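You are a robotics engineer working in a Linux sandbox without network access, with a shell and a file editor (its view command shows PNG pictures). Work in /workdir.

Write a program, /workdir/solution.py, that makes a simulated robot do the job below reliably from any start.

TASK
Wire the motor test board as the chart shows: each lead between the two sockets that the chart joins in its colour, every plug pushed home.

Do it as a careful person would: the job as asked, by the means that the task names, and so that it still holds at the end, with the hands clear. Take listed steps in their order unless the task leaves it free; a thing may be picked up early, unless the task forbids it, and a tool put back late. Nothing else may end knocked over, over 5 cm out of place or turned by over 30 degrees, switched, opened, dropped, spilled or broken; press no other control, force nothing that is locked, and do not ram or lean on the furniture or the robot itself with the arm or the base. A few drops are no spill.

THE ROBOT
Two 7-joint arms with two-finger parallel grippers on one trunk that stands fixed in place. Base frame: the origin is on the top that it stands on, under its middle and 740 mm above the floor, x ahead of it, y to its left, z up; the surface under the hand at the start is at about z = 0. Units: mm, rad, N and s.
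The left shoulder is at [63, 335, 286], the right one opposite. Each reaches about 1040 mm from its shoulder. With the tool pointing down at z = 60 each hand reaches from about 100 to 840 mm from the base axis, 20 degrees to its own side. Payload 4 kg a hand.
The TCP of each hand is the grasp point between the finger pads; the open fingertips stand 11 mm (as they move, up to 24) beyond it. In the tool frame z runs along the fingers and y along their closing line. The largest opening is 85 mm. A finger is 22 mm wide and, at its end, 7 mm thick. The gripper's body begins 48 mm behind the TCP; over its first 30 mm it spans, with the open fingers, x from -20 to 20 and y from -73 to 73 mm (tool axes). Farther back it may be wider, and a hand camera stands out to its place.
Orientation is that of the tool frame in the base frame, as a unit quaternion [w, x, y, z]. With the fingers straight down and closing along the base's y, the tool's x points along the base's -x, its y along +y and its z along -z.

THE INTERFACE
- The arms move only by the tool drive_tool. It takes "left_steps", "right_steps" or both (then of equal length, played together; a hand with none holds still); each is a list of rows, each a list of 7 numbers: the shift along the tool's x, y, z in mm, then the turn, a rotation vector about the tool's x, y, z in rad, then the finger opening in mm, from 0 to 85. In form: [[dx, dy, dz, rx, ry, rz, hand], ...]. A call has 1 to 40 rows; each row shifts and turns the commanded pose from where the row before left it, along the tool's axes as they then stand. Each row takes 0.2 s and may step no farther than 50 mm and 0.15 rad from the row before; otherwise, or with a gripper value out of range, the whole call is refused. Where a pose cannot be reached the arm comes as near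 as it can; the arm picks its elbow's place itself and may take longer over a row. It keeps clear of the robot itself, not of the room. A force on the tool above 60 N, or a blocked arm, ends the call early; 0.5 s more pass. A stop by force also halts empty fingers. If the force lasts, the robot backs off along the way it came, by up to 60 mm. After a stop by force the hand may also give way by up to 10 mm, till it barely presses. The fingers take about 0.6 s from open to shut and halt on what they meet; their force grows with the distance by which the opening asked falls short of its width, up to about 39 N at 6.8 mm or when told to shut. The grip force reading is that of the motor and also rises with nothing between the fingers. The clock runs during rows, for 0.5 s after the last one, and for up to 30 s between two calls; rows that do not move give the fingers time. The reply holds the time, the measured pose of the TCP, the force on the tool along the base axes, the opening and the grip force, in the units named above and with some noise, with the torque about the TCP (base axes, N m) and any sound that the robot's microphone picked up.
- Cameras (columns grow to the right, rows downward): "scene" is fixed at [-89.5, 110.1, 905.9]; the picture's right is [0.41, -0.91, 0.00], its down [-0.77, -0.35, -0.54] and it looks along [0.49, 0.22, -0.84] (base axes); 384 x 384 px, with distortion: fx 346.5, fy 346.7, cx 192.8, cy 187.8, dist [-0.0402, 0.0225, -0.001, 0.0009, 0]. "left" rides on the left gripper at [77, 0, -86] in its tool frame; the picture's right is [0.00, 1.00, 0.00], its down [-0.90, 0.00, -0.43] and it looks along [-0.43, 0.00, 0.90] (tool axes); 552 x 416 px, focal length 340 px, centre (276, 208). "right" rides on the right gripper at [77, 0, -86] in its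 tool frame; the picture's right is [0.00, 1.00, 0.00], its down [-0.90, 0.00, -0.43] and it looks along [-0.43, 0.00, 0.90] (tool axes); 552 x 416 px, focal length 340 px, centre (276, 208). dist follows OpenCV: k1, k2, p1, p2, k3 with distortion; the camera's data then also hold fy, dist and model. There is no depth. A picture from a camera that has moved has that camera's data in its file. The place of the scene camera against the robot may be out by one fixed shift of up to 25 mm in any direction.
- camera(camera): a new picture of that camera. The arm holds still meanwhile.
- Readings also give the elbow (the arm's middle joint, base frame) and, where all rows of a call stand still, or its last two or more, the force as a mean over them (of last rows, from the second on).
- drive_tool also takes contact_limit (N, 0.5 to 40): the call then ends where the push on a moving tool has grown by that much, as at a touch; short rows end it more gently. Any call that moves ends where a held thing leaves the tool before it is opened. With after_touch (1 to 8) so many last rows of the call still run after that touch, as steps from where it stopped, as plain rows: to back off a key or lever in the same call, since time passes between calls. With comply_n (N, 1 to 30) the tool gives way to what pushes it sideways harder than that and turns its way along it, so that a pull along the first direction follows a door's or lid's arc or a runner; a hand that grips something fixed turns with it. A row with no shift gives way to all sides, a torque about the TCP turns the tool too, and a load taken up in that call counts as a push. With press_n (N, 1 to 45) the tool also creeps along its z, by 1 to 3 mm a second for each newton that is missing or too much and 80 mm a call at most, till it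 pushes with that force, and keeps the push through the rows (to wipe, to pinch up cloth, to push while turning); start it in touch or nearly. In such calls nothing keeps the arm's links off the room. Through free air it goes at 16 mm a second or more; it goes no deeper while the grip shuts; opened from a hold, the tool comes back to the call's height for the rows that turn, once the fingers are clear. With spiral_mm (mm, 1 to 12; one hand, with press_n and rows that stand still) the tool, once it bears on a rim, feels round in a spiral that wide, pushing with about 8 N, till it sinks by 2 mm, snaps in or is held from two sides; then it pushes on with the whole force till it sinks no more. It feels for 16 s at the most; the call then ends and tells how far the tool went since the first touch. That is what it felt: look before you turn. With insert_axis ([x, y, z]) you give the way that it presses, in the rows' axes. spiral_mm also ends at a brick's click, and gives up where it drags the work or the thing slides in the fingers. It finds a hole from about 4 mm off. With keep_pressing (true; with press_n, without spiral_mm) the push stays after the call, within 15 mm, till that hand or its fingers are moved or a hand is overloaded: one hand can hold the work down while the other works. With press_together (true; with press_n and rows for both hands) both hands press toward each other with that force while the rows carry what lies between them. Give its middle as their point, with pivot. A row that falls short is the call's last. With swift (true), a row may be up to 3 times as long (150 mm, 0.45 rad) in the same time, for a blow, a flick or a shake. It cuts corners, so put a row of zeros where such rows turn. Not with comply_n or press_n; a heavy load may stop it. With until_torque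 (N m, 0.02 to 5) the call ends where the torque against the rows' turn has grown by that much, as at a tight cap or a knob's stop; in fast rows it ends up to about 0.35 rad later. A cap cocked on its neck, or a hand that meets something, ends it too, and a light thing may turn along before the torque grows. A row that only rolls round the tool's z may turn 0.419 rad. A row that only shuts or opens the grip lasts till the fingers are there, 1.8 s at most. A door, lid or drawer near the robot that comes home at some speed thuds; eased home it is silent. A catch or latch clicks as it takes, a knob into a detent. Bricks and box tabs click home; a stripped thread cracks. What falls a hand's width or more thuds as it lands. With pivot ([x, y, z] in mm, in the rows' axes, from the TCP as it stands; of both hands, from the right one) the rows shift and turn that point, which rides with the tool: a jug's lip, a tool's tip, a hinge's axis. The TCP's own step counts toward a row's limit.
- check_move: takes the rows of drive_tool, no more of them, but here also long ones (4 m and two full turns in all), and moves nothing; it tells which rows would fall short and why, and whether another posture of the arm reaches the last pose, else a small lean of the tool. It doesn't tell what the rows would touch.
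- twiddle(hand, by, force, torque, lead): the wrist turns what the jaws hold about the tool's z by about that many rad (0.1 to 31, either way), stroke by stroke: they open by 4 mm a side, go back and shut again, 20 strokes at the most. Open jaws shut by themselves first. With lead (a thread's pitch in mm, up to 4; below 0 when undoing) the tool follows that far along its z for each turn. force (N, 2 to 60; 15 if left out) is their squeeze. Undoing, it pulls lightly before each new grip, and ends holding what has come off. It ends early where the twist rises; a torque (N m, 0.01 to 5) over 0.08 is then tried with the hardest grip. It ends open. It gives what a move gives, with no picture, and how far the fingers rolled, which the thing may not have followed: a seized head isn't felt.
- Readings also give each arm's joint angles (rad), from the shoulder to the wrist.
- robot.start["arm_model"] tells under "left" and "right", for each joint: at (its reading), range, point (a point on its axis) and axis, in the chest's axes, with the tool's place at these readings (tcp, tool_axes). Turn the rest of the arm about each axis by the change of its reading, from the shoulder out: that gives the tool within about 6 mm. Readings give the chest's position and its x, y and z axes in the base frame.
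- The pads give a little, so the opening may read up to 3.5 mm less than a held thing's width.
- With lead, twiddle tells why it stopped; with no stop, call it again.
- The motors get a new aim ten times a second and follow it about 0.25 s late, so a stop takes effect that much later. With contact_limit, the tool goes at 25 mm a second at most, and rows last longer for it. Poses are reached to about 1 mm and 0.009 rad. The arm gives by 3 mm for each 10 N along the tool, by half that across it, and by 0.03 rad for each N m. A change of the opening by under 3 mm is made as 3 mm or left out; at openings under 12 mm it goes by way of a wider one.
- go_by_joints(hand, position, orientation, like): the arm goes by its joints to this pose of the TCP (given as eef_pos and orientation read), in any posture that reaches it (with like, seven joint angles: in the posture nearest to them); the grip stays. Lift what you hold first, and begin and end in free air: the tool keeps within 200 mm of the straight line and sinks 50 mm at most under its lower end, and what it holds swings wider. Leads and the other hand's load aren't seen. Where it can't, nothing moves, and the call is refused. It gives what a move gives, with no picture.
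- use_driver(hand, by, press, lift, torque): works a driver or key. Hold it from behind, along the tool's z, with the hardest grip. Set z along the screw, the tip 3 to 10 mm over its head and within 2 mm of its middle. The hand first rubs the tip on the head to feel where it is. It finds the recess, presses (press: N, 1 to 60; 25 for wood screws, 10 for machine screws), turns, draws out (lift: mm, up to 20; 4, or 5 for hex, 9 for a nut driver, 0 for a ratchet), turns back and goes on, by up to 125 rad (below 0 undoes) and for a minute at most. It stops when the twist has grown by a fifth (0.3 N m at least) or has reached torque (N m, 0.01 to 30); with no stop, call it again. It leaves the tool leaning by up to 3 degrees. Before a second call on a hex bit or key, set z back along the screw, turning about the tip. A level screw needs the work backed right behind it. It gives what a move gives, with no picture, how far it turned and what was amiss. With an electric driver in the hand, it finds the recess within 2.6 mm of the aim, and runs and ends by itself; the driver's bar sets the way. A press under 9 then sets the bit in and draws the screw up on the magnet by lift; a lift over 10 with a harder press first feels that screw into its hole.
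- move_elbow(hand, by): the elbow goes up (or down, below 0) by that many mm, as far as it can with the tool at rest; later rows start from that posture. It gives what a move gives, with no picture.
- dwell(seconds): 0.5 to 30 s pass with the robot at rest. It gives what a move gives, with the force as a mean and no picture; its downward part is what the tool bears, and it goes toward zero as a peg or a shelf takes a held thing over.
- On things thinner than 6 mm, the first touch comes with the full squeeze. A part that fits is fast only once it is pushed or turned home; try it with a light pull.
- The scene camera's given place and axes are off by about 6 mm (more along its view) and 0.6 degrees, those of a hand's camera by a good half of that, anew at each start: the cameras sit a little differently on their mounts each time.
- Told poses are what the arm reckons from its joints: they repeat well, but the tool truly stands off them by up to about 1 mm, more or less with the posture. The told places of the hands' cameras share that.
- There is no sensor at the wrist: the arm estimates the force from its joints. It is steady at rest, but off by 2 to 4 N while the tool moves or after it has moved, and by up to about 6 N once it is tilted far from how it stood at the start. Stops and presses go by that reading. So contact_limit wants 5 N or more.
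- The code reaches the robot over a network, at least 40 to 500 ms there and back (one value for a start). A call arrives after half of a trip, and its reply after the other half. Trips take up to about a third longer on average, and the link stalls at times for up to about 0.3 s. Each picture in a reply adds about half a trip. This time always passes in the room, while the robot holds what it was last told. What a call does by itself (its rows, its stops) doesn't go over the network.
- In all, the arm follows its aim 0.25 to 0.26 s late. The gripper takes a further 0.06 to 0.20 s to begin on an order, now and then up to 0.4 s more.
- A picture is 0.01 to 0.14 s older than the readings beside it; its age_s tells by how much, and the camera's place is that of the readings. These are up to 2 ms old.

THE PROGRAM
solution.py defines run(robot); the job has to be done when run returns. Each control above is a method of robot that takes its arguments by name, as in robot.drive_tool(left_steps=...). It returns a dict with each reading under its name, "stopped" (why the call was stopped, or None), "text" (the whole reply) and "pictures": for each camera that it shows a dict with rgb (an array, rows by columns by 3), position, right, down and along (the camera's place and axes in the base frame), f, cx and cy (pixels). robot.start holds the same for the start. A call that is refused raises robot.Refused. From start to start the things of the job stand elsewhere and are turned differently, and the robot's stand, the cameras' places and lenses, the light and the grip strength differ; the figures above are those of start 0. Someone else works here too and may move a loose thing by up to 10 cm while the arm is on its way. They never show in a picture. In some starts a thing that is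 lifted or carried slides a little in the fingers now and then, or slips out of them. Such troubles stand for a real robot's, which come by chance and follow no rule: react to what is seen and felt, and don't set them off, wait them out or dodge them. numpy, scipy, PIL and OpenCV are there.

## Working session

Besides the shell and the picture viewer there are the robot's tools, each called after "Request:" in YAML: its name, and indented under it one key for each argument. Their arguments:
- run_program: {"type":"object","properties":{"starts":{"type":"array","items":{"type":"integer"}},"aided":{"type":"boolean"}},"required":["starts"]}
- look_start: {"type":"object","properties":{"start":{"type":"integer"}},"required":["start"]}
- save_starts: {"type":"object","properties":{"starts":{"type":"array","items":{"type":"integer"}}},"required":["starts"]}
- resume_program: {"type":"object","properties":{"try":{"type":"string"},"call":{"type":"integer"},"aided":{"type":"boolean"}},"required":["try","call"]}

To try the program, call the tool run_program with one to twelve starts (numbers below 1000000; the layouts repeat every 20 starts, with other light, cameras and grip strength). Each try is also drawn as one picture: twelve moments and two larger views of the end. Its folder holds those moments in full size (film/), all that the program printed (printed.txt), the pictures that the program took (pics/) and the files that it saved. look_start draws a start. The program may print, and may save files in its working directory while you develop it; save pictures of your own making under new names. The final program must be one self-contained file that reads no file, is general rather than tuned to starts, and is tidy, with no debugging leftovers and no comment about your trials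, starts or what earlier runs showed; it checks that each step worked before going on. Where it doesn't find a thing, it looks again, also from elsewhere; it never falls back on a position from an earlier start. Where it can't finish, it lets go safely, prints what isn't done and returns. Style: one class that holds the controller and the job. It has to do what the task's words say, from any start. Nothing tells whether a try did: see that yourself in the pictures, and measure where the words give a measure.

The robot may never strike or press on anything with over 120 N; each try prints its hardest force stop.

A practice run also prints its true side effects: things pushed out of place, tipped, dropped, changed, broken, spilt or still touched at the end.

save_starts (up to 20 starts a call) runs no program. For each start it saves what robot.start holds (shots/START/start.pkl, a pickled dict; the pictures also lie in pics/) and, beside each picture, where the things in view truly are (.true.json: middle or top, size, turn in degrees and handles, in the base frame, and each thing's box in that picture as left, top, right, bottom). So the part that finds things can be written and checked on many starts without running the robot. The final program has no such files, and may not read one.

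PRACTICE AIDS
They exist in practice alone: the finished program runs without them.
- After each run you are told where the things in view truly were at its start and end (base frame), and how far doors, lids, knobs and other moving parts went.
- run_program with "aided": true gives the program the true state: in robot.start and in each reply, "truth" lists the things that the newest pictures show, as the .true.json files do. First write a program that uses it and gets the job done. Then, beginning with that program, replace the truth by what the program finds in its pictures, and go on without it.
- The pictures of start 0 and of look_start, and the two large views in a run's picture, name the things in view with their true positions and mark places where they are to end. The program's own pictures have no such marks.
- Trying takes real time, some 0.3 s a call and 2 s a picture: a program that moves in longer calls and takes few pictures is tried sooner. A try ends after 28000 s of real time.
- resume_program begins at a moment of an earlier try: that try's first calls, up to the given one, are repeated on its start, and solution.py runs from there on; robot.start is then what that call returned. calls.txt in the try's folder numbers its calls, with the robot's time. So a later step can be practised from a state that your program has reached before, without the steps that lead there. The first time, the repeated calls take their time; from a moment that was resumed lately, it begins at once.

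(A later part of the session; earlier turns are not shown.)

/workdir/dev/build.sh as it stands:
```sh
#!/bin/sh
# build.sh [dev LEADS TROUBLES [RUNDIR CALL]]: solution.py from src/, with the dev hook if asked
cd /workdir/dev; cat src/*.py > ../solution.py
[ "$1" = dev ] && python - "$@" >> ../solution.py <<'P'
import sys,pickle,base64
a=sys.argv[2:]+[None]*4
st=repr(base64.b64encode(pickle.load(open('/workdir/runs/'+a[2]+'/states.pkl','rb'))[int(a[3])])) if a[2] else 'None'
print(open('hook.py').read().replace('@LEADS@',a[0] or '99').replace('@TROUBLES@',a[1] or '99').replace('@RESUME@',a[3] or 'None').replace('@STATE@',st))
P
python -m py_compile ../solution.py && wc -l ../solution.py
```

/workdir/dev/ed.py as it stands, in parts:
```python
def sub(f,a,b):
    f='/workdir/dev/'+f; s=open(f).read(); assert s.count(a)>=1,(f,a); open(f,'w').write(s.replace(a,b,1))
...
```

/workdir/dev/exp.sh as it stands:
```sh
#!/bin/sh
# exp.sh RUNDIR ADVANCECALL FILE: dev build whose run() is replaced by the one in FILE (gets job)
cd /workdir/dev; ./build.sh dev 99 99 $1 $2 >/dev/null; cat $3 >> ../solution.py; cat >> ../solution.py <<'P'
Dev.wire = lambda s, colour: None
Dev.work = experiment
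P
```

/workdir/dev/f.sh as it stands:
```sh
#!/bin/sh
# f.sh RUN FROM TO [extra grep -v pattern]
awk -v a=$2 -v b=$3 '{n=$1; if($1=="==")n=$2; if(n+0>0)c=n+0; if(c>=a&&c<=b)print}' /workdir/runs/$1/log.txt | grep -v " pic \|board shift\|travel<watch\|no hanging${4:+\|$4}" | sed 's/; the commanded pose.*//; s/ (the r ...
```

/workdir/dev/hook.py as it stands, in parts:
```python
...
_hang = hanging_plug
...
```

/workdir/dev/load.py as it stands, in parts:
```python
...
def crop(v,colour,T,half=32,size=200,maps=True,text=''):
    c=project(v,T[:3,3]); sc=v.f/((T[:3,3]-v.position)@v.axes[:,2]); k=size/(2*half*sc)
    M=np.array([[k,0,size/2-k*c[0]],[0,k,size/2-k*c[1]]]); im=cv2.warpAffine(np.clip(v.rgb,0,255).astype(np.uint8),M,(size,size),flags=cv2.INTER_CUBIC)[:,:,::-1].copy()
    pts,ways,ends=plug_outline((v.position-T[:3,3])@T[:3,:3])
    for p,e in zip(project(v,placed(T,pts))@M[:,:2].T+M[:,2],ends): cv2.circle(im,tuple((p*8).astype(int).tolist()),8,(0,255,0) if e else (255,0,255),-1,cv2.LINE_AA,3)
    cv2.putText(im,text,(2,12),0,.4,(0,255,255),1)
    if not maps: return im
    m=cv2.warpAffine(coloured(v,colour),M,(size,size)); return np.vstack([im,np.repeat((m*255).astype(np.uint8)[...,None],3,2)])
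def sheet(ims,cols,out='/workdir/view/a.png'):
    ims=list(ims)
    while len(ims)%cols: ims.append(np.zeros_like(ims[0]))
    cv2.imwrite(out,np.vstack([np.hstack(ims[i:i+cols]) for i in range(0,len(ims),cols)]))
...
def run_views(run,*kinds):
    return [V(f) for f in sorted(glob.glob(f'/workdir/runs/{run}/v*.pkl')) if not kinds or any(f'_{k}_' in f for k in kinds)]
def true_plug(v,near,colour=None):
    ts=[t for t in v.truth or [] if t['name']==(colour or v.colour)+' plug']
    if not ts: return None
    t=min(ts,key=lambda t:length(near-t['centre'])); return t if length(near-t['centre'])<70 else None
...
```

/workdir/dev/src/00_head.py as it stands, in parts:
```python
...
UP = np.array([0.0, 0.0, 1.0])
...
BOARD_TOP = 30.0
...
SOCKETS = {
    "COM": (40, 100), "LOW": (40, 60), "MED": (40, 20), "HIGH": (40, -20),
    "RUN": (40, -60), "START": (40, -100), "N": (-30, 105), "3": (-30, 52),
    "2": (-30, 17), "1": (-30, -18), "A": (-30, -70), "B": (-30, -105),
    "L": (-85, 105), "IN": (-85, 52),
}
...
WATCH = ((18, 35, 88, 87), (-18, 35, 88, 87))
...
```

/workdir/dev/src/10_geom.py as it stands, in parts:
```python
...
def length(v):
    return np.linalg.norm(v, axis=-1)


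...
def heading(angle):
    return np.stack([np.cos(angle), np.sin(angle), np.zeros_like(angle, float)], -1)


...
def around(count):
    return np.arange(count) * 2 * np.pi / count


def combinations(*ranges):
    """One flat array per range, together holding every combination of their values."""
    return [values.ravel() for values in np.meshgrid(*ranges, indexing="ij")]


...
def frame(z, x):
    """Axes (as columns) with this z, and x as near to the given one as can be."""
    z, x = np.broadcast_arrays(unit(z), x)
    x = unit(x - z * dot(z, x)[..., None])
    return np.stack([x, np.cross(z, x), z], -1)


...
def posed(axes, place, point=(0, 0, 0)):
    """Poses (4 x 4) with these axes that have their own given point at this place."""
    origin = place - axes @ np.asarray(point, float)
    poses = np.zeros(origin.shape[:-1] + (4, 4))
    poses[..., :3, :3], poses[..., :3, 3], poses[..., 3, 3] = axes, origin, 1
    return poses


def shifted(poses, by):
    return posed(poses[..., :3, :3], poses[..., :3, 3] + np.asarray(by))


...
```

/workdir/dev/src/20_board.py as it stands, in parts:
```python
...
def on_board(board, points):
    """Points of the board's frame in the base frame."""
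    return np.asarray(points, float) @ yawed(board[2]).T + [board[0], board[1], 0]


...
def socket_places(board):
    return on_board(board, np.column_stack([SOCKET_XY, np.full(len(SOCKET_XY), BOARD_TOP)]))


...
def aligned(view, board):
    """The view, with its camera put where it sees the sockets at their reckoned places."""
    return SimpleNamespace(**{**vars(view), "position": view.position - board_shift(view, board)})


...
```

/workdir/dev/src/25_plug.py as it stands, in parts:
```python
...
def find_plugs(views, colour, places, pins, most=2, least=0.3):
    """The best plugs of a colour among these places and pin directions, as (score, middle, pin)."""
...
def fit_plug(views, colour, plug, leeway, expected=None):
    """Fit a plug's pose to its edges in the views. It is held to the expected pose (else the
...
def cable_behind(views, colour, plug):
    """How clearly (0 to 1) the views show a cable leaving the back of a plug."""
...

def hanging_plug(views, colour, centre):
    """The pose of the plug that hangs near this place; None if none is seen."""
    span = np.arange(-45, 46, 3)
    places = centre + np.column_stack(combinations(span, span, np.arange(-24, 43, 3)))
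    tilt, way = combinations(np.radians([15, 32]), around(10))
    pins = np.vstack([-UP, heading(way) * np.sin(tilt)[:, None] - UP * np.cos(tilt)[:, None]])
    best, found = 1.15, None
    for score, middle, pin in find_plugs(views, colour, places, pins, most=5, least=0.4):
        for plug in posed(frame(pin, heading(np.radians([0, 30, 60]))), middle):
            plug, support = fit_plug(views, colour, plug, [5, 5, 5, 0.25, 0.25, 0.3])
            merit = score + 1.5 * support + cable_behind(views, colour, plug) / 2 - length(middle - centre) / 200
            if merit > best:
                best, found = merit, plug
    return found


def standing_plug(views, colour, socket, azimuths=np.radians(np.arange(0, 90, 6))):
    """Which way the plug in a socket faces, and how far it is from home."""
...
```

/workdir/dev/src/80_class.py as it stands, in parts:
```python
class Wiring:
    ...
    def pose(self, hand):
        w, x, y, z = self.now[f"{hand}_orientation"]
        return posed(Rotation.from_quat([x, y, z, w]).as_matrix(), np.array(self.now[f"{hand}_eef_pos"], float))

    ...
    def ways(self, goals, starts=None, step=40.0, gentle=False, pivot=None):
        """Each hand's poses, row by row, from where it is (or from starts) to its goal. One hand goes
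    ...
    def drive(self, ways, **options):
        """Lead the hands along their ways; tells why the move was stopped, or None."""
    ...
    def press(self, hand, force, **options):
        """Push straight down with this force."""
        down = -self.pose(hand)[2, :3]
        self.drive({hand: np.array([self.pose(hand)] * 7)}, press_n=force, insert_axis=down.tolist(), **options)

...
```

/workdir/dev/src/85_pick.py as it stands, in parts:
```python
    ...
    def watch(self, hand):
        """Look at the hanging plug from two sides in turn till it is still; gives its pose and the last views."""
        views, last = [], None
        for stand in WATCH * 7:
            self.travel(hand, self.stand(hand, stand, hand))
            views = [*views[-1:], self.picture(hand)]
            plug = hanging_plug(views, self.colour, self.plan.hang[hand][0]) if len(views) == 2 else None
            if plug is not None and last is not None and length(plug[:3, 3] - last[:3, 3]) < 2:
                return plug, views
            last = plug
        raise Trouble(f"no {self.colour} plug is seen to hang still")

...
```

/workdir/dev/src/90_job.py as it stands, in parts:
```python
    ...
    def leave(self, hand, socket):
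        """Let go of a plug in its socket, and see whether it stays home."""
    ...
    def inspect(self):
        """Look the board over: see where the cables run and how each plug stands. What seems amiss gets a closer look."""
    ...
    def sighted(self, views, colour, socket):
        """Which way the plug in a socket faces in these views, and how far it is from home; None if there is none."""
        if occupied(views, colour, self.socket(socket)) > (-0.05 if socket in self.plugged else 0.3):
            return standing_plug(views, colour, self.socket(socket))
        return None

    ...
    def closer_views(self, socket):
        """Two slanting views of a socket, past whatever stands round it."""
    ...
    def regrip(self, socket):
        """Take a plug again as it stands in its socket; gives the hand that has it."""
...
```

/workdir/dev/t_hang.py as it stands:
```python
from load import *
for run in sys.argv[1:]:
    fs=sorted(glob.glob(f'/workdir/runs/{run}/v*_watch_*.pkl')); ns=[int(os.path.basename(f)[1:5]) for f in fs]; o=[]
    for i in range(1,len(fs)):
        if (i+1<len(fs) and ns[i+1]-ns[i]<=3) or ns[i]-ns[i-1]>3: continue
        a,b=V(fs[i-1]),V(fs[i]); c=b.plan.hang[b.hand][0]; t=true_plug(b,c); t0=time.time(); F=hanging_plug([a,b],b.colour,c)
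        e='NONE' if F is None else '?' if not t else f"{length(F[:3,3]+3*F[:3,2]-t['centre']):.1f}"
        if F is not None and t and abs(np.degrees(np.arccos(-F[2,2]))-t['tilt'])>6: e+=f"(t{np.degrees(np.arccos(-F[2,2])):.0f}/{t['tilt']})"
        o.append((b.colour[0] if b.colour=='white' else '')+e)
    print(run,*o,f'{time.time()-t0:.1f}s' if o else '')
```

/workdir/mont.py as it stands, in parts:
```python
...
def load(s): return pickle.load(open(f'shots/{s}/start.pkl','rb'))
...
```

View /workdir/view/a.png

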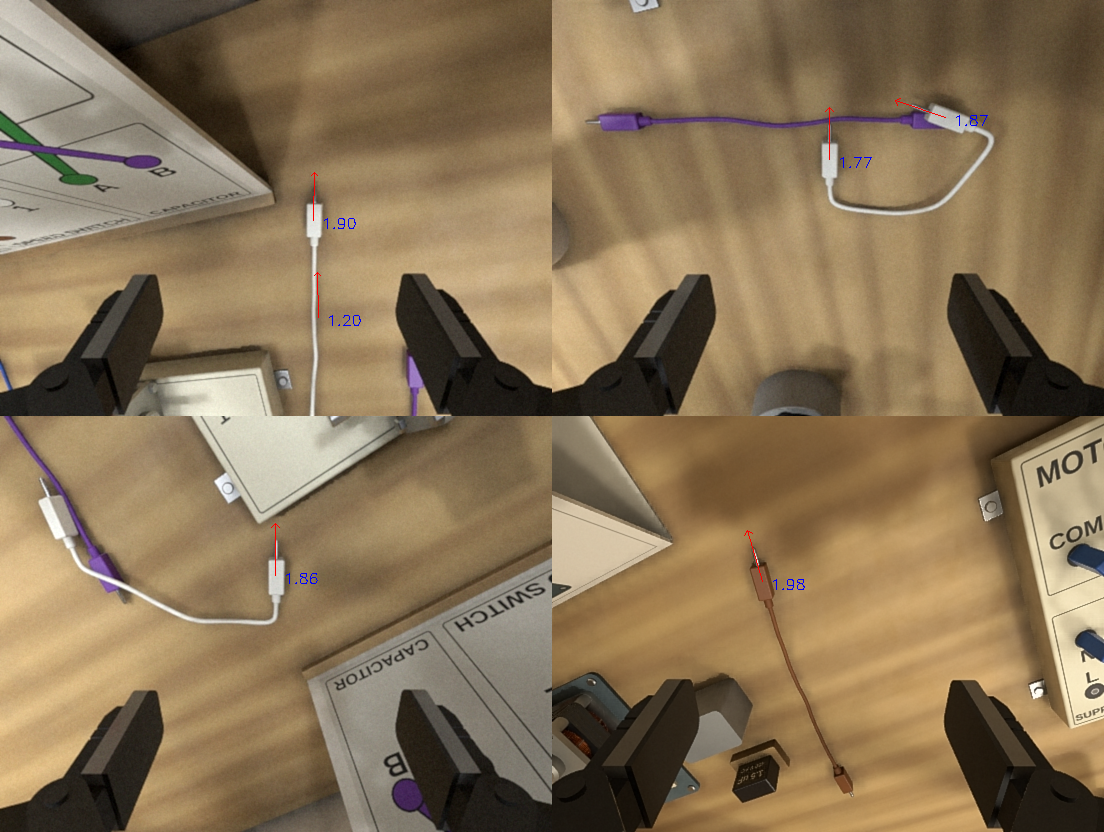

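```bash
cd /workdir/dev && export OMP_NUM_THREADS=1 && cat > t_nh3.py <<'E'
from load import *
def hang(views, colour, centre,tilts,n):
    span = np.arange(-45, 46, 3)
    places = centre + np.column_stack(combinations(span, span, np.arange(-24, 43, 3)))
    tilt, way = combinations(np.radians(tilts), around(n))
    pins = np.vstack([-UP, heading(way) * np.sin(tilt)[:, None] - UP * np.cos(tilt)[:, None]])
    out=[]
    for score, middle, pin in find_plugs(views, colour, places, pins, most=5, least=0.3):
        best=None
        for plug in posed(frame(pin, heading(np.radians([0, 30, 60]))), middle):
            plug, support = fit_plug(views, colour, plug, [5, 5, 5, 0.25, 0.25, 0.3]); cb=cable_behind(views, colour, plug)
            merit = score + 1.5 * support + cb / 2 - length(middle - centre) / 200
            if best is None or merit>best[0]: best=(merit,score,support,cb,plug)
        out.append(best)
    return sorted(out,key=lambda b:-b[0])
ims=[]
W=run_views('022_start14','watch')
for lo,hi in ((350,357),(462,468)):
    vs=[v for v in W if lo<=v.call<=hi][-2:]
    c=vs[0].plan.hang[vs[0].hand][0]; t=true_plug(vs[1],c); print(vs[0].call,np.array(t['centre'])-c,t['tilt'])
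    for tilts in ([15,32],[15,32,48]):
        t0=time.time(); r=hang(vs,'white',c,tilts,10); print(tilts,round(time.time()-t0,1))
        for m,s,su,cb,P in r[:3]: print('  merit %.2f score %.2f sup %.2f cab %.2f'%(m,s,su,cb),P[:3,3]+3*P[:3,2]-t['centre'],round(np.degrees(np.arccos(-P[2,2]))))
    P=r[0][4] if r else posed(frame(-UP,heading(0.)),np.array(t['centre']))
    ims+=[crop(v,'white',P,half=50,size=280) for v in vs]
sheet(ims,4)
E
python t_nh3.py; W=150 ./f.sh 022_start14 439 500 | grep -v travel | head -30
```

```text
354 [-33.15  -8.94  21.  ] 44
[15, 32] 0.7
  merit 0.70 score 0.55 sup 0.12 cab 0.55 [ -4.06 -13.85  20.92] 10
  merit 0.67 score 0.47 sup 0.08 cab 0.58 [13.31  8.34 17.06] 16
  merit 0.64 score 0.33 sup 0.19 cab 0.59 [-13.62 -19.17  -8.14] 40
[15, 32, 48] 0.8
  merit 1.15 score 0.47 sup 0.31 cab 0.84 [-0.48 -1.06  0.55] 44
  merit 0.70 score 0.55 sup 0.12 cab 0.55 [ -4.06 -13.85  20.92] 10
  merit 0.67 score 0.47 sup 0.08 cab 0.58 [13.31  8.34 17.06] 16
466 [ 19.85 -34.94  16.  ] 30
[15, 32] 0.7
  merit 1.11 score 0.39 sup 0.31 cab 0.96 [-0.76 -0.63 -0.45] 31
  merit 0.71 score 0.51 sup 0.12 cab 0.60 [-56.97  37.35  23.54] 40
  merit 0.71 score 0.44 sup 0.12 cab 0.82 [ 3.68 -4.86 26.82] 15
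[15, 32, 48] 0.8
  merit 1.11 score 0.39 sup 0.31 cab 0.96 [-0.76 -0.63 -0.45] 31
  merit 0.71 score 0.51 sup 0.12 cab 0.60 [-56.97  37.35  23.54] 40
  merit 0.71 score 0.44 sup 0.12 cab 0.82 [ 3.68 -4.86 26.82] 15
439 t=782  lift<pick r=14 | [472.4  67.5 297. ] F[ 1.6 -0.5 -2. ] w11.8 TXT hardest press of base, trunk or arm so far: 42 N / stops so far: 2
== 439 advance white held=['right'] plugged=['2', '3', 'HIGH', 'MED']
!! TROUBLE no white plug is seen to hang still
== 468 advance white held=['right'] plugged=['2', '3', 'HIGH', 'MED']
   hang [ 19.7 -35.   17.8] sup0.00 at [437.9  41.  187.8] pin [-13.7 -25.4 -49.5] ERR [-0.9 -1.4 -0.8] tilt 30/30
   hang [ 19.6 -35.2  17.7] sup0.00 at [437.8  40.7 187.7] pin [-13.8 -25.6 -49.4] ERR [-1.  -1.6 -0.9] tilt 31/30
487 t=848  close_in<take l=5 | [452.5  84.  210.6] F[ 0.5 -1.2 -0.8] w85.1 TXT hardest press of base, trunk or arm so far: 42 N / stops so far: 2
   close_in sup0.27 at [437.8  41.3 188. ] pin [-14.4 -25.2 -49.4] ERR [-0.9 -1.  -0.6] tilt 30/30
489 t=849  close_in<take l=3 | [443.5  58.7 196.8] F[ 1.5 -1.9  0.3] w85.1 TXT hardest press of base, trunk or arm so far: 42 N / stops so far: 2
   close_in sup0.17 at [438.4  42.6 188.3] pin [-15.4 -25.3 -49. ] ERR [-0.5  0.3 -0.3] tilt 31/30
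491 t=851  grip<take l=1 | [443.5  59.1 196.8] F[ 1.5 -1.9  0.1] w11.8 TXT hardest press of base, trunk or arm so far: 42 N / stops so far: 2
   check_hold sup0.26 at [437.1  42.7 188.1] pin [-14.2 -25.4 -49.3] ERR [-0.6  0.4 -0.5] tilt 31/30
   hold left [-0.6 -0.6 19.6] slant 31.7 ok=True
493 t=852  take<attempt l=5 r=5 | [437.  144.9 279.7] F[ 1.4 -0.6  0.6] w11.8 | [400.5   8.5 280.4] F[ 0.  -2.2  0.9] w11.8 TXT hardest press of base,
== 493 advance white held=['right', 'left'] plugged=['2', '3', 'HIGH', 'MED']
494 t=855  carry<hand_over l=7 r=7 | [286.1 255.3 319.7] F[2.  0.  0.3] w11.8 | [323.1 121.  320.2] F[ 0.  -1.9  0.7] w11.8 TXT hardest press of base,
495 t=857  hand_over<attempt r=3 l=3 | [295.3 225.9 376.3] F[ 0.1 -0.3  0.2] w11.8 | [321.3 127.6 256. ] F[ 0.1 -1.3 -0.2] w11.8 TXT hardest press of 
496 t=858  grip<hand_over r=1 | [321.5 126.6 255.9] F[ 0.4  0.  -1.3] w85.1 TXT hardest press of base, trunk or arm so far: 42 N / stops so far: 2
497 t=860  hand_over<attempt r=4 | [330.   95.7 293.9] F[-0.1  1.2 -0.7] w85.1 TXT hardest press of base, trunk or arm so far: 42 N / stops so far: 2
== 497 advance white held=['left'] plugged=['2', '3', 'HIGH', 'MED']
```

View /workdir/view/a.png

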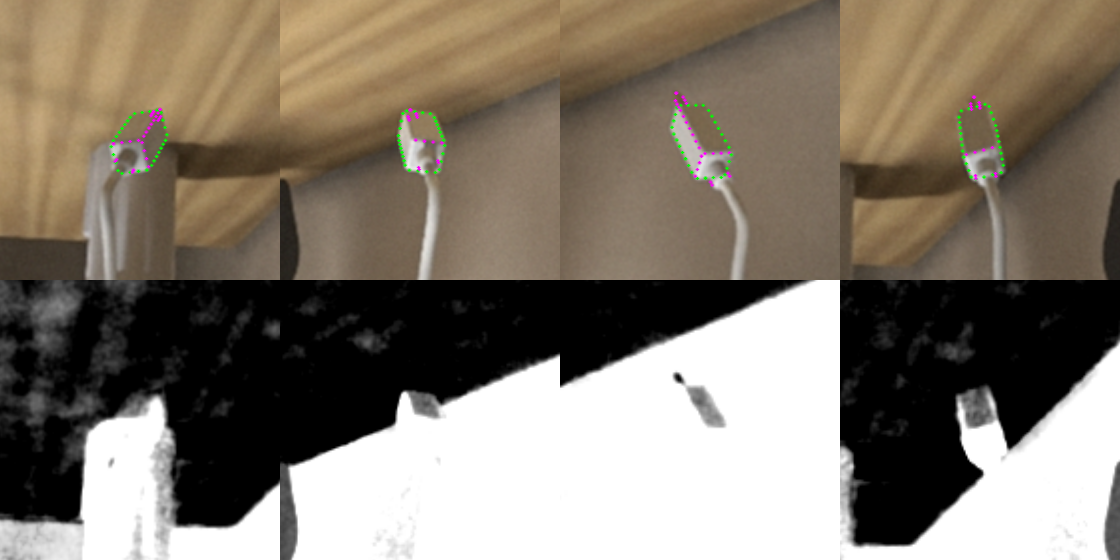

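```bash
cd /workdir/dev && export OMP_NUM_THREADS=1 && python - <<'E'
from ed import *
sub('src/25_plug.py','''def hanging_plug(views, colour, centre):
    """The pose of the plug that hangs near this place; None if none is seen."""''','''def hanging_plug(views, colour, centre, least):
    """The pose of the plug that hangs near this place; None if none with the least merit is seen."""''')
sub('src/25_plug.py','np.radians([15, 32]), around(10))','np.radians([15, 32, 48]), around(10))')
sub('src/25_plug.py','best, found = 1.15, None','best, found = least, None')
sub('src/25_plug.py','most=5, least=0.4):\n        for plug in posed','most=5, least=0.33):\n        for plug in posed')
sub('src/85_pick.py','for stand in WATCH * 7:','for stand, least in zip(WATCH * 7, np.linspace(1.25, 0.9, 14)):')
sub('src/85_pick.py','self.plan.hang[hand][0]) if len(views) == 2','self.plan.hang[hand][0], least) if len(views) == 2')
sub('hook.py','''def hanging_plug(views, colour, centre):
    r = _hang(views, colour, centre)''','''def hanging_plug(views, colour, centre, least):
    r = _hang(views, colour, centre, least)''')
sub('t_hang.py','b.colour,c)','b.colour,c,0.9)')
E
(python t_hang.py 022_start13 022_start14 022_start3 022_start10 022_start11 022_start18 016_start11 > /tmp/h1 &  python t_hang.py 022_start21 022_start22 022_start24 022_start28 022_start35 022_start7 016_start24 > /tmp/h2; wait); cat /tmp/h1 /tmp/h2
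```

```text
022_start13 1.5 0.4 0.6 1.6 w? w2.4 w2.2 ? ? ? ? ? 0.5 2.9 1.3 1.3 0.6s
022_start14 4.0 1.1 1.9 1.1 1.5 w1.1 w0.9 w1.9 w0.7 w2.0 w2.1 w5.2 ? ? ? ? 0.8 1.1 0.5 0.9 0.6s
022_start3 0.6 1.3 1.2 0.9 1.0 w1.5 w1.2 ? ? ? ? 1.3 2.6 0.9 1.2 0.5s
022_start10 1.3 1.1 0.7 1.1 1.2 w1.4 w0.7 ? ? ? ? 0.7 1.4 0.7 0.5 0.6s
022_start11 1.7 0.7 1.0 1.0 w0.8 w1.0 0.6 ? ? ? 1.2 1.1 0.7 1.0 0.5s
022_start18 1.3 1.5 0.9 1.1 w0.6 w1.3 ? ? ? ? 0.5 2.3 1.1 1.4 0.6s
016_start11 0.8 1.0 1.7 1.2 1.7 ? w1.2 w2.2 w2.0 w2.1 w1.4 w0.9 w1.3 w1.4 w1.2 w0.5 0.7s
022_start21 1.0 1.1 1.1 1.3 1.2 w0.6 w1.9 ? ? ? ? 1.1 1.1 1.2 2.0 0.7s
022_start22 2.0 1.2 0.4 1.5 w0.5 w1.5 ? ? ? ? 1.4 1.3 0.9 0.7 0.6s
022_start24 1.2 1.0 1.5 1.2 w1.7 w2.8 ? ? 1.3 ? 1.3 0.8 1.0 1.1 0.6s
022_start28 1.0 0.8 1.1 1.1 1.0 w1.0 w0.8 ? ? ? ? 0.8 1.3 1.0 1.0 0.6s
022_start35 1.8 2.3 0.9 0.8 w0.2 w1.4 ? ? ? ? 1.2 0.6 1.7 2.3 0.6s
022_start7 1.6 1.6 1.1 1.8 1.1 w1.1 w1.6 ? ? ? ? 1.5 0.9 1.0 1.1 0.5s
016_start24 1.0 0.7 1.1 4.9 1.5 ? ? w0.5 w1.9 1.3 ? 0.9 1.0 1.0 0.6 0.5s
```

```bash
cd /workdir/dev && grep -an "START" ../runs/022_start13/log.txt | head -5 | cut -c1-200; grep -a "inspect" ../runs/022_start13/log.txt | tail -4; n=$(grep -a "advance green" ../runs/022_start13/log.txt | head -1 | cut -d' ' -f2); m=$(grep -a "advance blue" ../runs/022_start13/log.txt | head -1 | cut -d' ' -f2); W=200 ./f.sh 022_start13 $n $m 'hang \[\|travel<\|close_in\|pinch' | tail -42
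```

```text
801:== 541 advance green held=[] plugged=['1', '2', '3', 'A', 'B', 'HIGH', 'LOW', 'MED', 'RUN', 'START']
812:   inspect 2:1.0 MED:0.2 HIGH:0.5 3:0.0 1:-0.2 LOW:-1.0 B:0.0 RUN:0.0 A:0.0 START:0.0 522
813:== 548 advance blue held=[] plugged=['1', '2', '3', 'A', 'B', 'HIGH', 'LOW', 'MED', 'RUN', 'START']
823:== 557 advance blue held=['right'] plugged=['1', '2', '3', 'A', 'B', 'HIGH', 'LOW', 'MED', 'RUN', 'START']
850:== 575 advance blue held=['right', 'left'] plugged=['1', '2', '3', 'A', 'B', 'HIGH', 'LOW', 'MED', 'RUN', 'START']
698 pic v0698_inspect_r
701 pic v0701_inspect_r
703 pic v0703_inspect_r
   inspect 2:1.0 MED:0.2 HIGH:0.5 3:0.0 1:-0.2 LOW:-1.0 B:0.0 RUN:0.0 A:0.0 START:0.0 N:-0.5 COM:-0.8 IN:0.5 L:-0.8 833
501 t=945  grip<hand_over r=1 | [ 412.3 -164.8  254.8] F[ 0.5  0.4 -0.6] w85.2
502 t=947  hand_over<attempt r=4 | [ 412.  -197.1  293. ] F[-0.5  0.4 -0.5] w85.2
== 502 advance green held=['left'] plugged=['1', '2', '3', 'B', 'HIGH', 'LOW', 'MED', 'RUN']
508 t=954 move_elbow raise_elbows<travel hand=right by=26.421667471950286 | [ 440.1 -183.6  297.4] F[0.8 0.1 0.4] w85.2
514 t=960  grip<take r=1 | [ 411.  -126.   225.7] F[0.3 0.  0.9] w12.1
   check_hold sup0.58 at [ 410.8 -111.   207.7] pin [  1.2  -1.7 -57.3]
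   hold right [-2.4  0.5 23.3] slant 35.4 ok=True
516 t=962  take<attempt l=5 r=5 | [412.7 -30.  320.3] F[ 1.9  2.1 -1.1] w12.1 | [ 411.  -170.3  320.2] F[ 1.3 -0.3 -0.3] w12.1
== 516 advance green held=['left', 'right'] plugged=['1', '2', '3', 'B', 'HIGH', 'LOW', 'MED', 'RUN']
   column [-18.5   7.7   0. ]
517 t=964  carry<plug_first l=8 r=8 | [ 305.6 -157.8  185.2] F[ 0.6  1.9 -1.5] w12.1 | [ 322.8 -265.6  280.7] F[0.4 0.2 0.2] w12.1
   check_hold sup0.46 at [ 300.6 -168.9  169. ] pin [  0.4   0.7 -57.3]
   hold left [-1.8 -0.8 20.2] slant 32.7 ok=True
   check_hold sup0.58 at [ 316.7 -259.1  258.5] pin [ 12.7 -15.3 -53.7]
   hold right [-2.9  0.5 23.7] slant 35.2 ok=True
520 t=968  plug_first<attempt l=9 r=9 | [ 287.6 -151.8   82.7] F[ 1.1  2.3 -1.1] w12.1 | [ 313.1 -263.5  166.1] F[ 0.6  0.9 -0.1] w12.1
521 t=969  hover<set_in l=4 | [ 307.4 -159.9   79.3] F[ 0.5  1.1 -2.1] w12.1
   check_hold sup0.42 at [ 302.5 -171.8   62.5] pin [ -0.1  -0.4 -57.3]
   hold left [-1.6 -0.6 21.1] slant 32.6 ok=True
523 t=970  hover<set_in l=1 | [ 306.  -157.7   79. ] F[-0.3  1.2 -2.2] w12.1
524 t=972  set_in<insert l=6 contact_limit=6 | [ 306.4 -158.4   70.8] F[ 0.9 -0.7  3.1] w12.1
525 t=974  press<push_home l=6 press_n=26 | [ 306.7 -158.3   60.2] F[-0.4  7.3 23.6] w12.1 TXT heard: snap
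526 t=980  grip<leave l=1 | [ 306.7 -158.3   60.2] F[ 1.6  1.2 -1. ] w18.9
   proud 0.0 sup0.00 at [ 301.9 -170.3   44. ] pin [ -0.   -0.  -57.3] ERR [0] tilt -
528 t=987  withdraw<leave l=17 contact_limit=15 | [334.6 -81.7 173.5] F[ 2.2  1.3 -3.1] w18.9
== 528 advance green held=['right'] plugged=['1', '2', '3', 'A', 'B', 'HIGH', 'LOW', 'MED', 'RUN']
   check_hold sup0.53 at [ 306.6 -256.7  143.8] pin [ 12.8 -15.1 -53.8]
   hold right [-3.   0.8 24.1] slant 35.2 ok=True
531 t=997  plug_second<attempt r=17 | [ 382.8 -212.2   83.4] F[1.8 1.6 0.9] w12.1
532 t=997  hover<set_in r=1 | [ 383.5 -211.8   80.7] F[0.5 0.4 1.5] w12.1
   check_hold sup0.57 at [ 372.8 -199.7   63.1] pin [  0.3   0.1 -57.3]
   hold right [-3.1  1.  23.7] slant 35.2 ok=True
534 t=998  hover<set_in r=1 | [ 382.9 -214.3   81. ] F[1.6 1.6 1.4] w12.1
535 t=1000  set_in<insert r=6 contact_limit=6 | [ 382.5 -213.4   73.9] F[0.7 3.5 1.8] w12.1 STOP stopped in row 6 (right hand): the force on the tool changed by as much as was asked; the commanded 
536 t=1004  press<set_in r=6 press_n=15 spiral_mm=6 | [ 383.4 -213.1   61.1] F[-0.5  1.8  1.7] w12.1 STOP stopped in row 6 (right hand): it sank and bears again, or is held from two sides; the command
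537 t=1006  press<push_home r=6 press_n=26 | [ 383.6 -213.    60.2] F[-3.2 -0.9 25.7] w12.1
538 t=1008  grip<leave r=1 | [ 383.5 -213.    60.2] F[-0.2  0.9  0.8] w18.9
   proud 0.0 sup0.00 at [ 372.  -200.2   44. ] pin [ -0.   -0.  -57.3] ERR [0] tilt -
540 t=1015  withdraw<leave r=18 contact_limit=15 | [ 441.9 -282.8  185.2] F[0.5 2.4 0.3] w18.9
== 541 advance green held=[] plugged=['1', '2', '3', 'A', 'B', 'HIGH', 'LOW', 'MED', 'RUN', 'START']
   inspect 2:1.0 MED:0.2 HIGH:0.5 3:0.0 1:-0.2 LOW:-1.0 B:0.0 RUN:0.0 A:0.0 START:0.0 522
== 548 advance blue held=[] plugged=['1', '2', '3', 'A', 'B', 'HIGH', 'LOW', 'MED', 'RUN', 'START']
```

```bash
cd /workdir/dev && export OMP_NUM_THREADS=1 && grep -a "^536" ../runs/022_start13/log.txt | cut -c150-600; cat > t_g.py <<'E'
from load import *
ims=[]
for v in run_views('022_start13'):
    if v.call<535: continue
    ts=[(t['name'],t['centre'],t.get('tilt')) for t in v.truth if t['name']=='green plug']
    if ts: print(v.call,os.path.basename(v.name),ts,end=';')
vs=[aligned(v,v.board) for v in run_views('022_start13','inspect') if v.call>540]
for i in range(0,len(vs),3):
    w=vs[i:i+3]; b=w[0].board; o=[]
    for s,c in (('START','green'),('A','green'),('2','yellow'),('HIGH','red'),('MED','yellow')):
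        p=on_board(b,[*SOCKETS[s],BOARD_TOP]); az,h=standing_plug(w,c,p); o.append(f'{s}:{h:.2f}')
        if i==len(vs)-3 and s in('START','A'): ims+=[crop(v,c,posed(frame(-UP,heading(az)),p+UP*14),half=26,size=300,maps=False,text=s) for v in w]
    print('\n',w[0].call,*o)
sheet(ims,3)
E
python t_g.py
```

```text
bears again, or is held from two sides; the commanded pos TXT the right tool went since the first touch: [0.6, 0.4, -12.4] / heard: snap

 543 START:0.00 A:-0.75 2:0.00 HIGH:0.00 MED:0.00

 618 START:-0.50 A:-0.75 2:0.50 HIGH:-0.75 MED:0.00

 698 START:0.25 A:-0.25 2:-0.25 HIGH:-0.75 MED:-0.25
```

View /workdir/view/a.png

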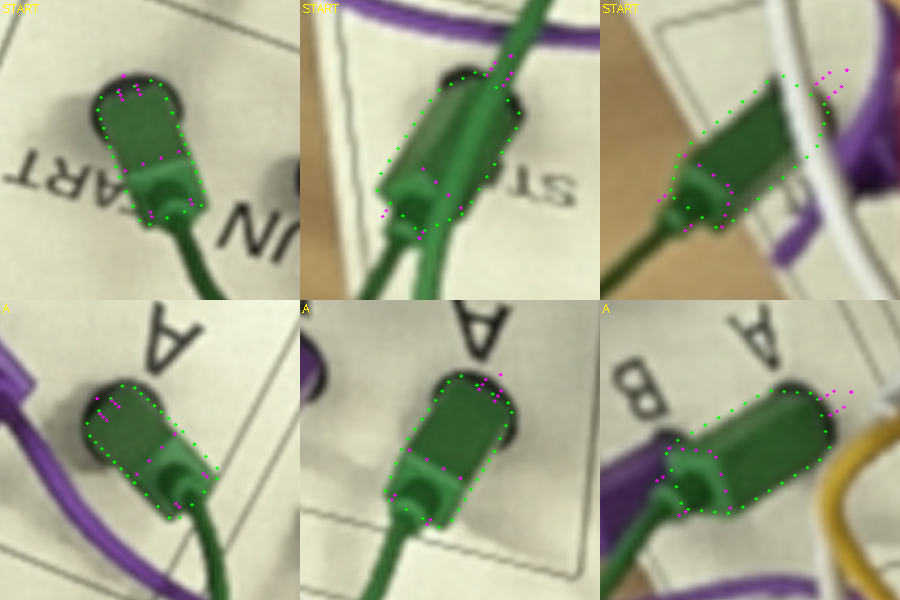

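```bash
cd /workdir/runs/022_start13 && python -c "
import cv2; im=cv2.imread('film.png'); print(im.shape); h=im.shape[0]; cv2.imwrite('/workdir/view/a.png',im[int(h*0.5):])"; ls pics | tail -5; ls pics | wc -l
```

```text
(1000, 1280, 3)
755_right.png
758_right.json
758_right.png
760_right.json
760_right.png
504
```

View /workdir/view/a.png

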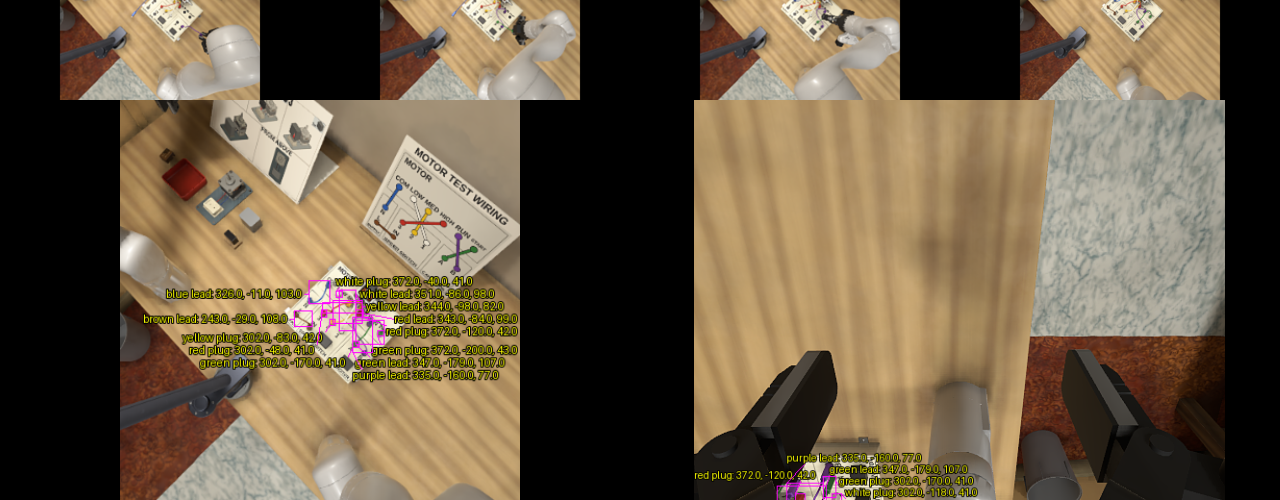

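```bash
cd /workdir/dev && export OMP_NUM_THREADS=1 && cat > t_z.py <<'E'
from load import *
import re
for run in sys.argv[1:]:
    vs=[pickle.load(open(f,'rb')) for f in sorted(glob.glob(f'/workdir/runs/{run}/v*.pkl')) if re.search('inspect|leave|push_home|set_in|watch|plug_',f)]
    b=vs[-1]['board']; H={}
    for v in vs:
        for t in v['truth'] or []:
            if t['name'].endswith('plug'):
                c=np.array(t['centre']); d=length(socket_places(b)[:,:2]-c[:2])
                if d.min()<3 and c[2]<46:
                    s=list(SOCKETS)[d.argmin()]; h=H.setdefault(s,[])
                    if not h or h[-1][1]!=c[2]: h.append((v['call'],c[2],t.get('tilt')))
    print(run,' '.join(f"{s}:"+','.join(f'{z:.0f}@{c}/t{t}' for c,z,t in h) for s,h in H.items() if any(z!=41 for _,z,_ in h)),len(H))
E
python t_z.py $(cd ../runs; ls -d 022_*); grep -a "press<\|proud\|hold " ../runs/022_start13/log.txt | grep -a -B3 "proud" | grep -av "^--" | sed 's/STOP stopped.*TXT//; s/sup0.00 at.*ERR/ERR/' | cut -c1-170 | head -24
```

```text
022_start10 HIGH:42@186/t1 3:44@197/t3,41@201/t2 1:41@275/t2,42@279/t2 N:45@516/t3,41@520/t1 IN:45@602/t1,41@606/t0 10
022_start11  13
022_start13 2:42@90/t2 HIGH:41@171/t1,42@175/t2 10
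022_start14 2:45@85/t2,41@89/t2 N:45@764/t2,41@771/t0 11
022_start18 MED:45@101/t3,41@108/t2 11
022_start21  10
022_start22  10
022_start24  11
022_start28  10
022_start3 HIGH:42@194/t2 10
022_start35  10
022_start7  12
   hold left [-1.2 -0.5 21. ] slant 34.6 ok=True
87 t=171  press<set_in l=6 press_n=15 spiral_mm=6 | [308.5 -72.2  68. ] F[ 1.3  0.6 -0.6] w12.1  the left tool went since the first touch: [-1.3, -1.4, -8.2]
88 t=173  press<push_home l=6 press_n=26 | [308.8 -72.   62.5] F[-1.4  7.5 22.1] w12.1 TXT heard: snap
   proud 1.0 ERR [-0.2 -0.3  0. ] tilt 0/2
   hold right [-1.7 -0.6 22.7] slant 33.4 ok=True
100 t=203  press<set_in r=6 press_n=15 spiral_mm=6 | [365.9 -68.1  66.3] F[ 0.6 -0.8  0.3] w12.1  the right tool went since the first touch: [0.9, -0.3, -9.1]
101 t=204  press<push_home r=6 press_n=26 | [365.4 -67.5  61.1] F[-1.8 -2.1 19.9] w12.1 TXT heard: snap
   proud 0.2 ERR [-0.2 -0.2  0.2] tilt 0/1
   hold left [-1.4  0.6 21.7] slant 32.6 ok=True
162 t=333  press<set_in l=6 press_n=15 spiral_mm=6 | [ 362.1 -119.4   69.2] F[-0.7 -0.4  2.7] w12.1  the left tool went since the first touch: [4.2, 0.6, -5.9]
163 t=335  press<push_home l=6 press_n=26 | [ 361.7 -119.8   68.8] F[-6.   5.9 25.4] w12.1
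   proud 9.2 ERR [-3.1 -0.2  1.2] tilt 0/7
166 t=338  press<push_home l=6 press_n=35 | [ 361.2 -119.8   68.4] F[-6.7  7.5 35.4] w12.1
   proud 9.0 ERR [-3.1 -0.2  1. ] tilt 0/7
169 t=341  press<push_home l=6 press_n=44 | [ 360.4 -119.1   56.3] F[-6.8  9.3 46.1] w12.1 TXT heard: snap
   proud 0.5 ERR [-0.1 -0.2  0.5] tilt 0/1
   hold right [-3.2 -0.3 23. ] slant 33.1 ok=True
182 t=371  press<set_in r=6 press_n=15 spiral_mm=6 | [301.9 -34.5  65.3] F[-0.1 -0.8  0.5] w12.1  the right tool went since the first touch: [-0.5, -0.6, -8.5]
183 t=373  press<push_home r=6 press_n=26 | [302.1 -33.8  60.2] F[-2.2 -2.6 26.5] w12.1 TXT heard: snap
   proud 0.0 ERR [-0.2 -0.3  0. ] tilt 0/1
   check_hold sup0.42 at [ 301.7 -117.1   63.7] pin [ -0.    0.3 -57.3] ERR [ 0.7 -1.1 -0.3] tilt 0/1
   hold right [-2.7  0.5 21.8] slant 30.1 ok=True
367 t=680  press<push_home r=6 press_n=26 | [ 307.6 -131.8   60.8] F[-1.4 -1.8 25.7] w12.1 TXT heard: snap
   proud -0.2 ERR [-0.1 -0.3 -0.2] tilt 0/0
```

```bash
cd /workdir/dev && export OMP_NUM_THREADS=1 && cat > t_g.py <<'E'
from load import *
ims=[]
vs=[aligned(v,v.board) for v in run_views('022_start13','inspect') if v.call>540]
for i in range(0,len(vs),3):
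    w=vs[i:i+3]; b=w[0].board; o=[]
    for s,c in (('START','green'),('A','green'),('2','yellow'),('HIGH','red'),('MED','yellow'),('3','red')):
        p=on_board(b,[*SOCKETS[s],BOARD_TOP]); az,h=standing_plug(w,c,p)
        P,sup=fit_plug(w,c,posed(frame(-UP,heading(az)),p+UP*14),[.5,.5,3,.04,.04,.2]); o.append(f'{s}:{h:.2f}/{P[2,3]-44:.1f}/t{np.degrees(np.arccos(-P[2,2])):.0f}')
        if i==len(vs)-3 and s in('START',): 
            for dz in (0,2): ims+=[crop(v,c,posed(P[:3,:3],np.array([*P[:2,3],44+dz])),half=22,size=400,maps=False,text=f'{s} +{dz}') for v in w]
    print(w[0].call,*o)
sheet(ims,3)
E
python t_g.py
```

```text
543 START:0.00/-0.9/t3 A:-0.75/-0.6/t1 2:0.00/-0.4/t1 HIGH:0.00/-1.5/t2 MED:0.00/-0.8/t2 3:-0.25/-0.9/t1
618 START:-0.50/-1.0/t3 A:-0.75/-0.7/t1 2:0.50/-0.3/t2 HIGH:-0.75/-1.5/t2 MED:0.00/-1.0/t2 3:-0.25/-1.2/t1
698 START:0.25/0.6/t2 A:-0.25/-0.8/t2 2:-0.25/-0.3/t2 HIGH:-0.75/-1.9/t2 MED:-0.25/-1.3/t2 3:-0.25/-1.1/t2
```

View /workdir/view/a.png

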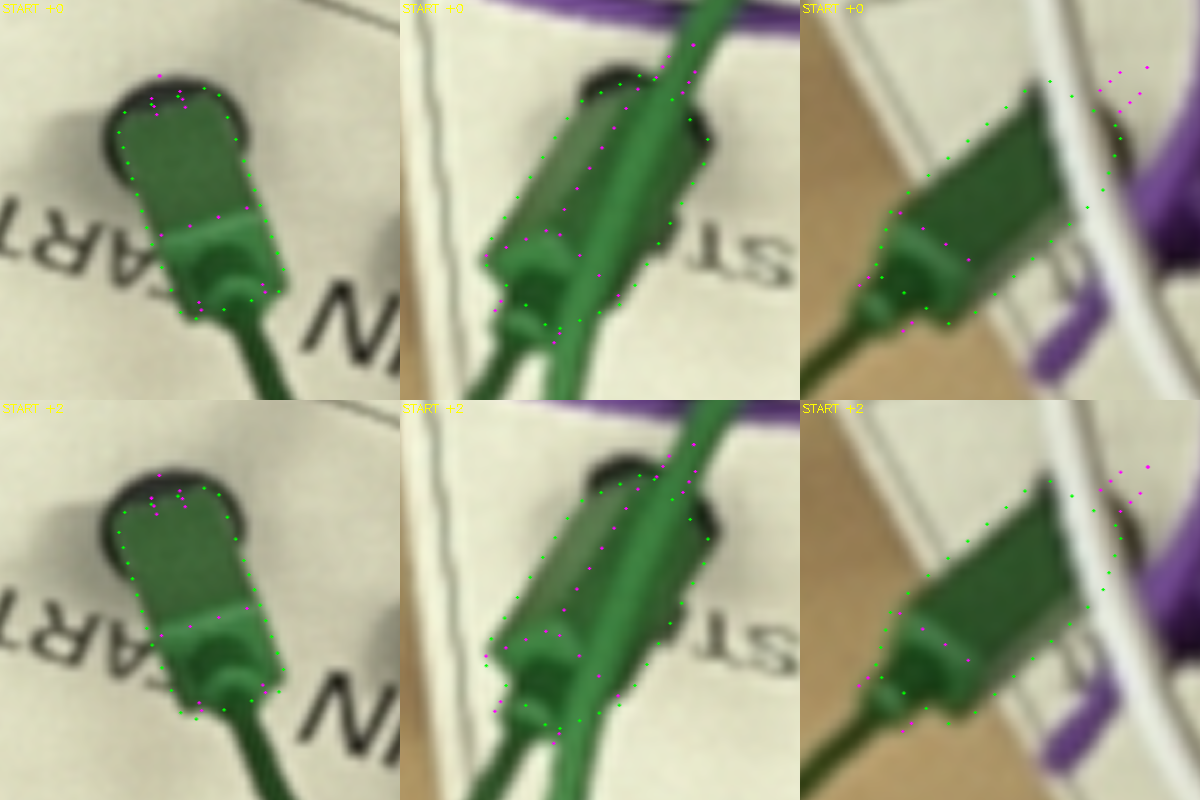

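```bash
cd /workdir/dev && grep -a "^==" ../runs/022_start13/log.txt | tail -2; tail -3 ../runs/022_start13/calls.txt; cat > x_pull.py <<'E'

def experiment(s):
    def show(w):
        heard = re.findall("heard: .*", s.now["text"])
        print(w, s.pose(hand)[:3, 3], np.array(s.now[hand + '_force']), heard, [(t['centre'], t.get('tilt')) for t in s.now['truth'] if t['name'] == 'green plug'])
    s.colour = 'green'; s.inspect(); print('standing', s.standing['START'])
    s.standing['START'] = s.sighted(s.closer_views('START'), 'green', 'START'); print(s.standing['START'])
    hand = s.regrip('START'); show('gripped')
    for k in range(3):
        s.drive(s.ways({hand: shifted(s.pose(hand), 0.6 * UP)})); show('up')
    s.press(hand, 26); show('press26')
    s.press(hand, 40); show('press40')
    s.leave(hand, 'START'); show('left'); print(s.standing['START'])
    s.standing['START'] = s.sighted(s.closer_views('START'), 'green', 'START'); print(s.standing['START'])
E
./exp.sh 022_start13 $(grep -a "^==" ../runs/022_start13/log.txt | tail -1 | cut -d' ' -f2) x_pull.py
```

```text
== 682 advance brown held=['left'] plugged=['1', '2', '3', 'A', 'B', 'COM', 'HIGH', 'IN', 'LOW', 'MED', 'N', 'RUN', 'START']
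== 695 advance brown held=[] plugged=['1', '2', '3', 'A', 'B', 'COM', 'HIGH', 'IN', 'L', 'LOW', 'MED', 'N', 'RUN', 'START']
702 1341.4 s drive_tool
703 1341.5 s camera
704 1350.3 s drive_tool
```

Request:
resume_program:
  try: "022_start13"
  call: 695
  aided: true

```text
start 13: the program ran to its end; ended at 1410 s after 31 calls; force stops 0; side effects: none; picture: runs/024_start13/film.png
truly, at the start (base frame, mm): blue lead middle [281.0, 54.0, 3.0]; blue plug middle [162.0, 41.0, 6.0], turned 96.0 degrees; blue plug middle [399.0, 68.0, 6.0], turned 96.0 degrees; brown lead middle [476.0, 158.0, 3.0]; brown plug middle [359.0, 139.0, 6.0], turned 99.0 degrees; brown plug middle [593.0, 179.0, 6.0], turned 99.0 degrees; white lead middle [370.0, -273.0, 3.0]; white plug middle [252.0, -265.0, 6.0], turned 86.0 degrees; white plug middle [489.0, -281.0, 6.0], turned 86.0 degrees; yellow lead middle [373.0, 112.0, 3.0]; yellow plug middle [255.0, 126.0, 6.0], turned 83.0 degrees; yellow plug middle [491.0, 99.0, 6.0], turned 83.0 degrees; red lead middle [468.0, -331.0, 5.0]; red plug middle [353.0, -302.0, 6.0], turned 82.0 degrees; red plug middle [583.0, -364.0, 6.0], turned 77.0 degrees; green lead middle [409.0, 179.0, 3.0]
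truly, at the end (base frame, mm): blue lead middle [326.0, -11.0, 103.0]; blue plug middle [302.0, 5.0, 41.0], turned -41.0 degrees; blue plug middle [372.0, 0.0, 41.0], turned 119.0 degrees; brown lead middle [243.0, -29.0, 108.0]; brown plug middle [247.0, -48.0, 41.0], turned -141.0 degrees; brown plug middle [247.0, 5.0, 41.0], turned 151.0 degrees; white lead middle [351.0, -86.0, 98.0]; white plug middle [302.0, -118.0, 41.0], turned -159.0 degrees; white plug middle [372.0, -40.0, 41.0], turned -104.0 degrees; yellow lead middle [344.0, -98.0, 82.0]; yellow plug middle [372.0, -80.0, 41.0], turned 31.0 degrees; yellow plug middle [302.0, -83.0, 42.0], turned 149.0 degrees; red lead middle [343.0, -84.0, 99.0]; red plug middle [372.0, -120.0, 42.0], turned 106.0 degrees; red plug middle [302.0, -48.0, 41.0], turned -178.0 degrees; green lead middle [347.0, -180.0, 107.0]
standing (np.float64(-0.8950446706340189), np.float64(0.0))
(np.float64(0.7330382858376184), np.float64(1.0))
gripped [ 381.2 -210.6   63.1] [-0.6  2.2  1.4] [] []
up [ 381.2 -210.6   63.1] [-0.5  2.2  1.6] [] []
up [ 381.2 -210.5   63.1] [-0.3  2.1 -1.2] [] []
up [ 381.1 -210.4   63.1] [ 0.   1.8 -4.4] [] []
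press26 [ 381.9 -210.5   61.3] [-1.9  0.2 26.9] [] []
press40 [ 381.6 -210.5   56.4] [-1.7 -1.2 35.2] [] []
left [ 445.  -266.5  191. ] [0.2 1.1 1.4] [] []
(np.float64(-0.8356354501889938), np.float64(0.0))
(np.float64(0.9424777960769379), np.float64(-1.0))
end t 1409.7 wall 70 calls 726 plugged 14
```

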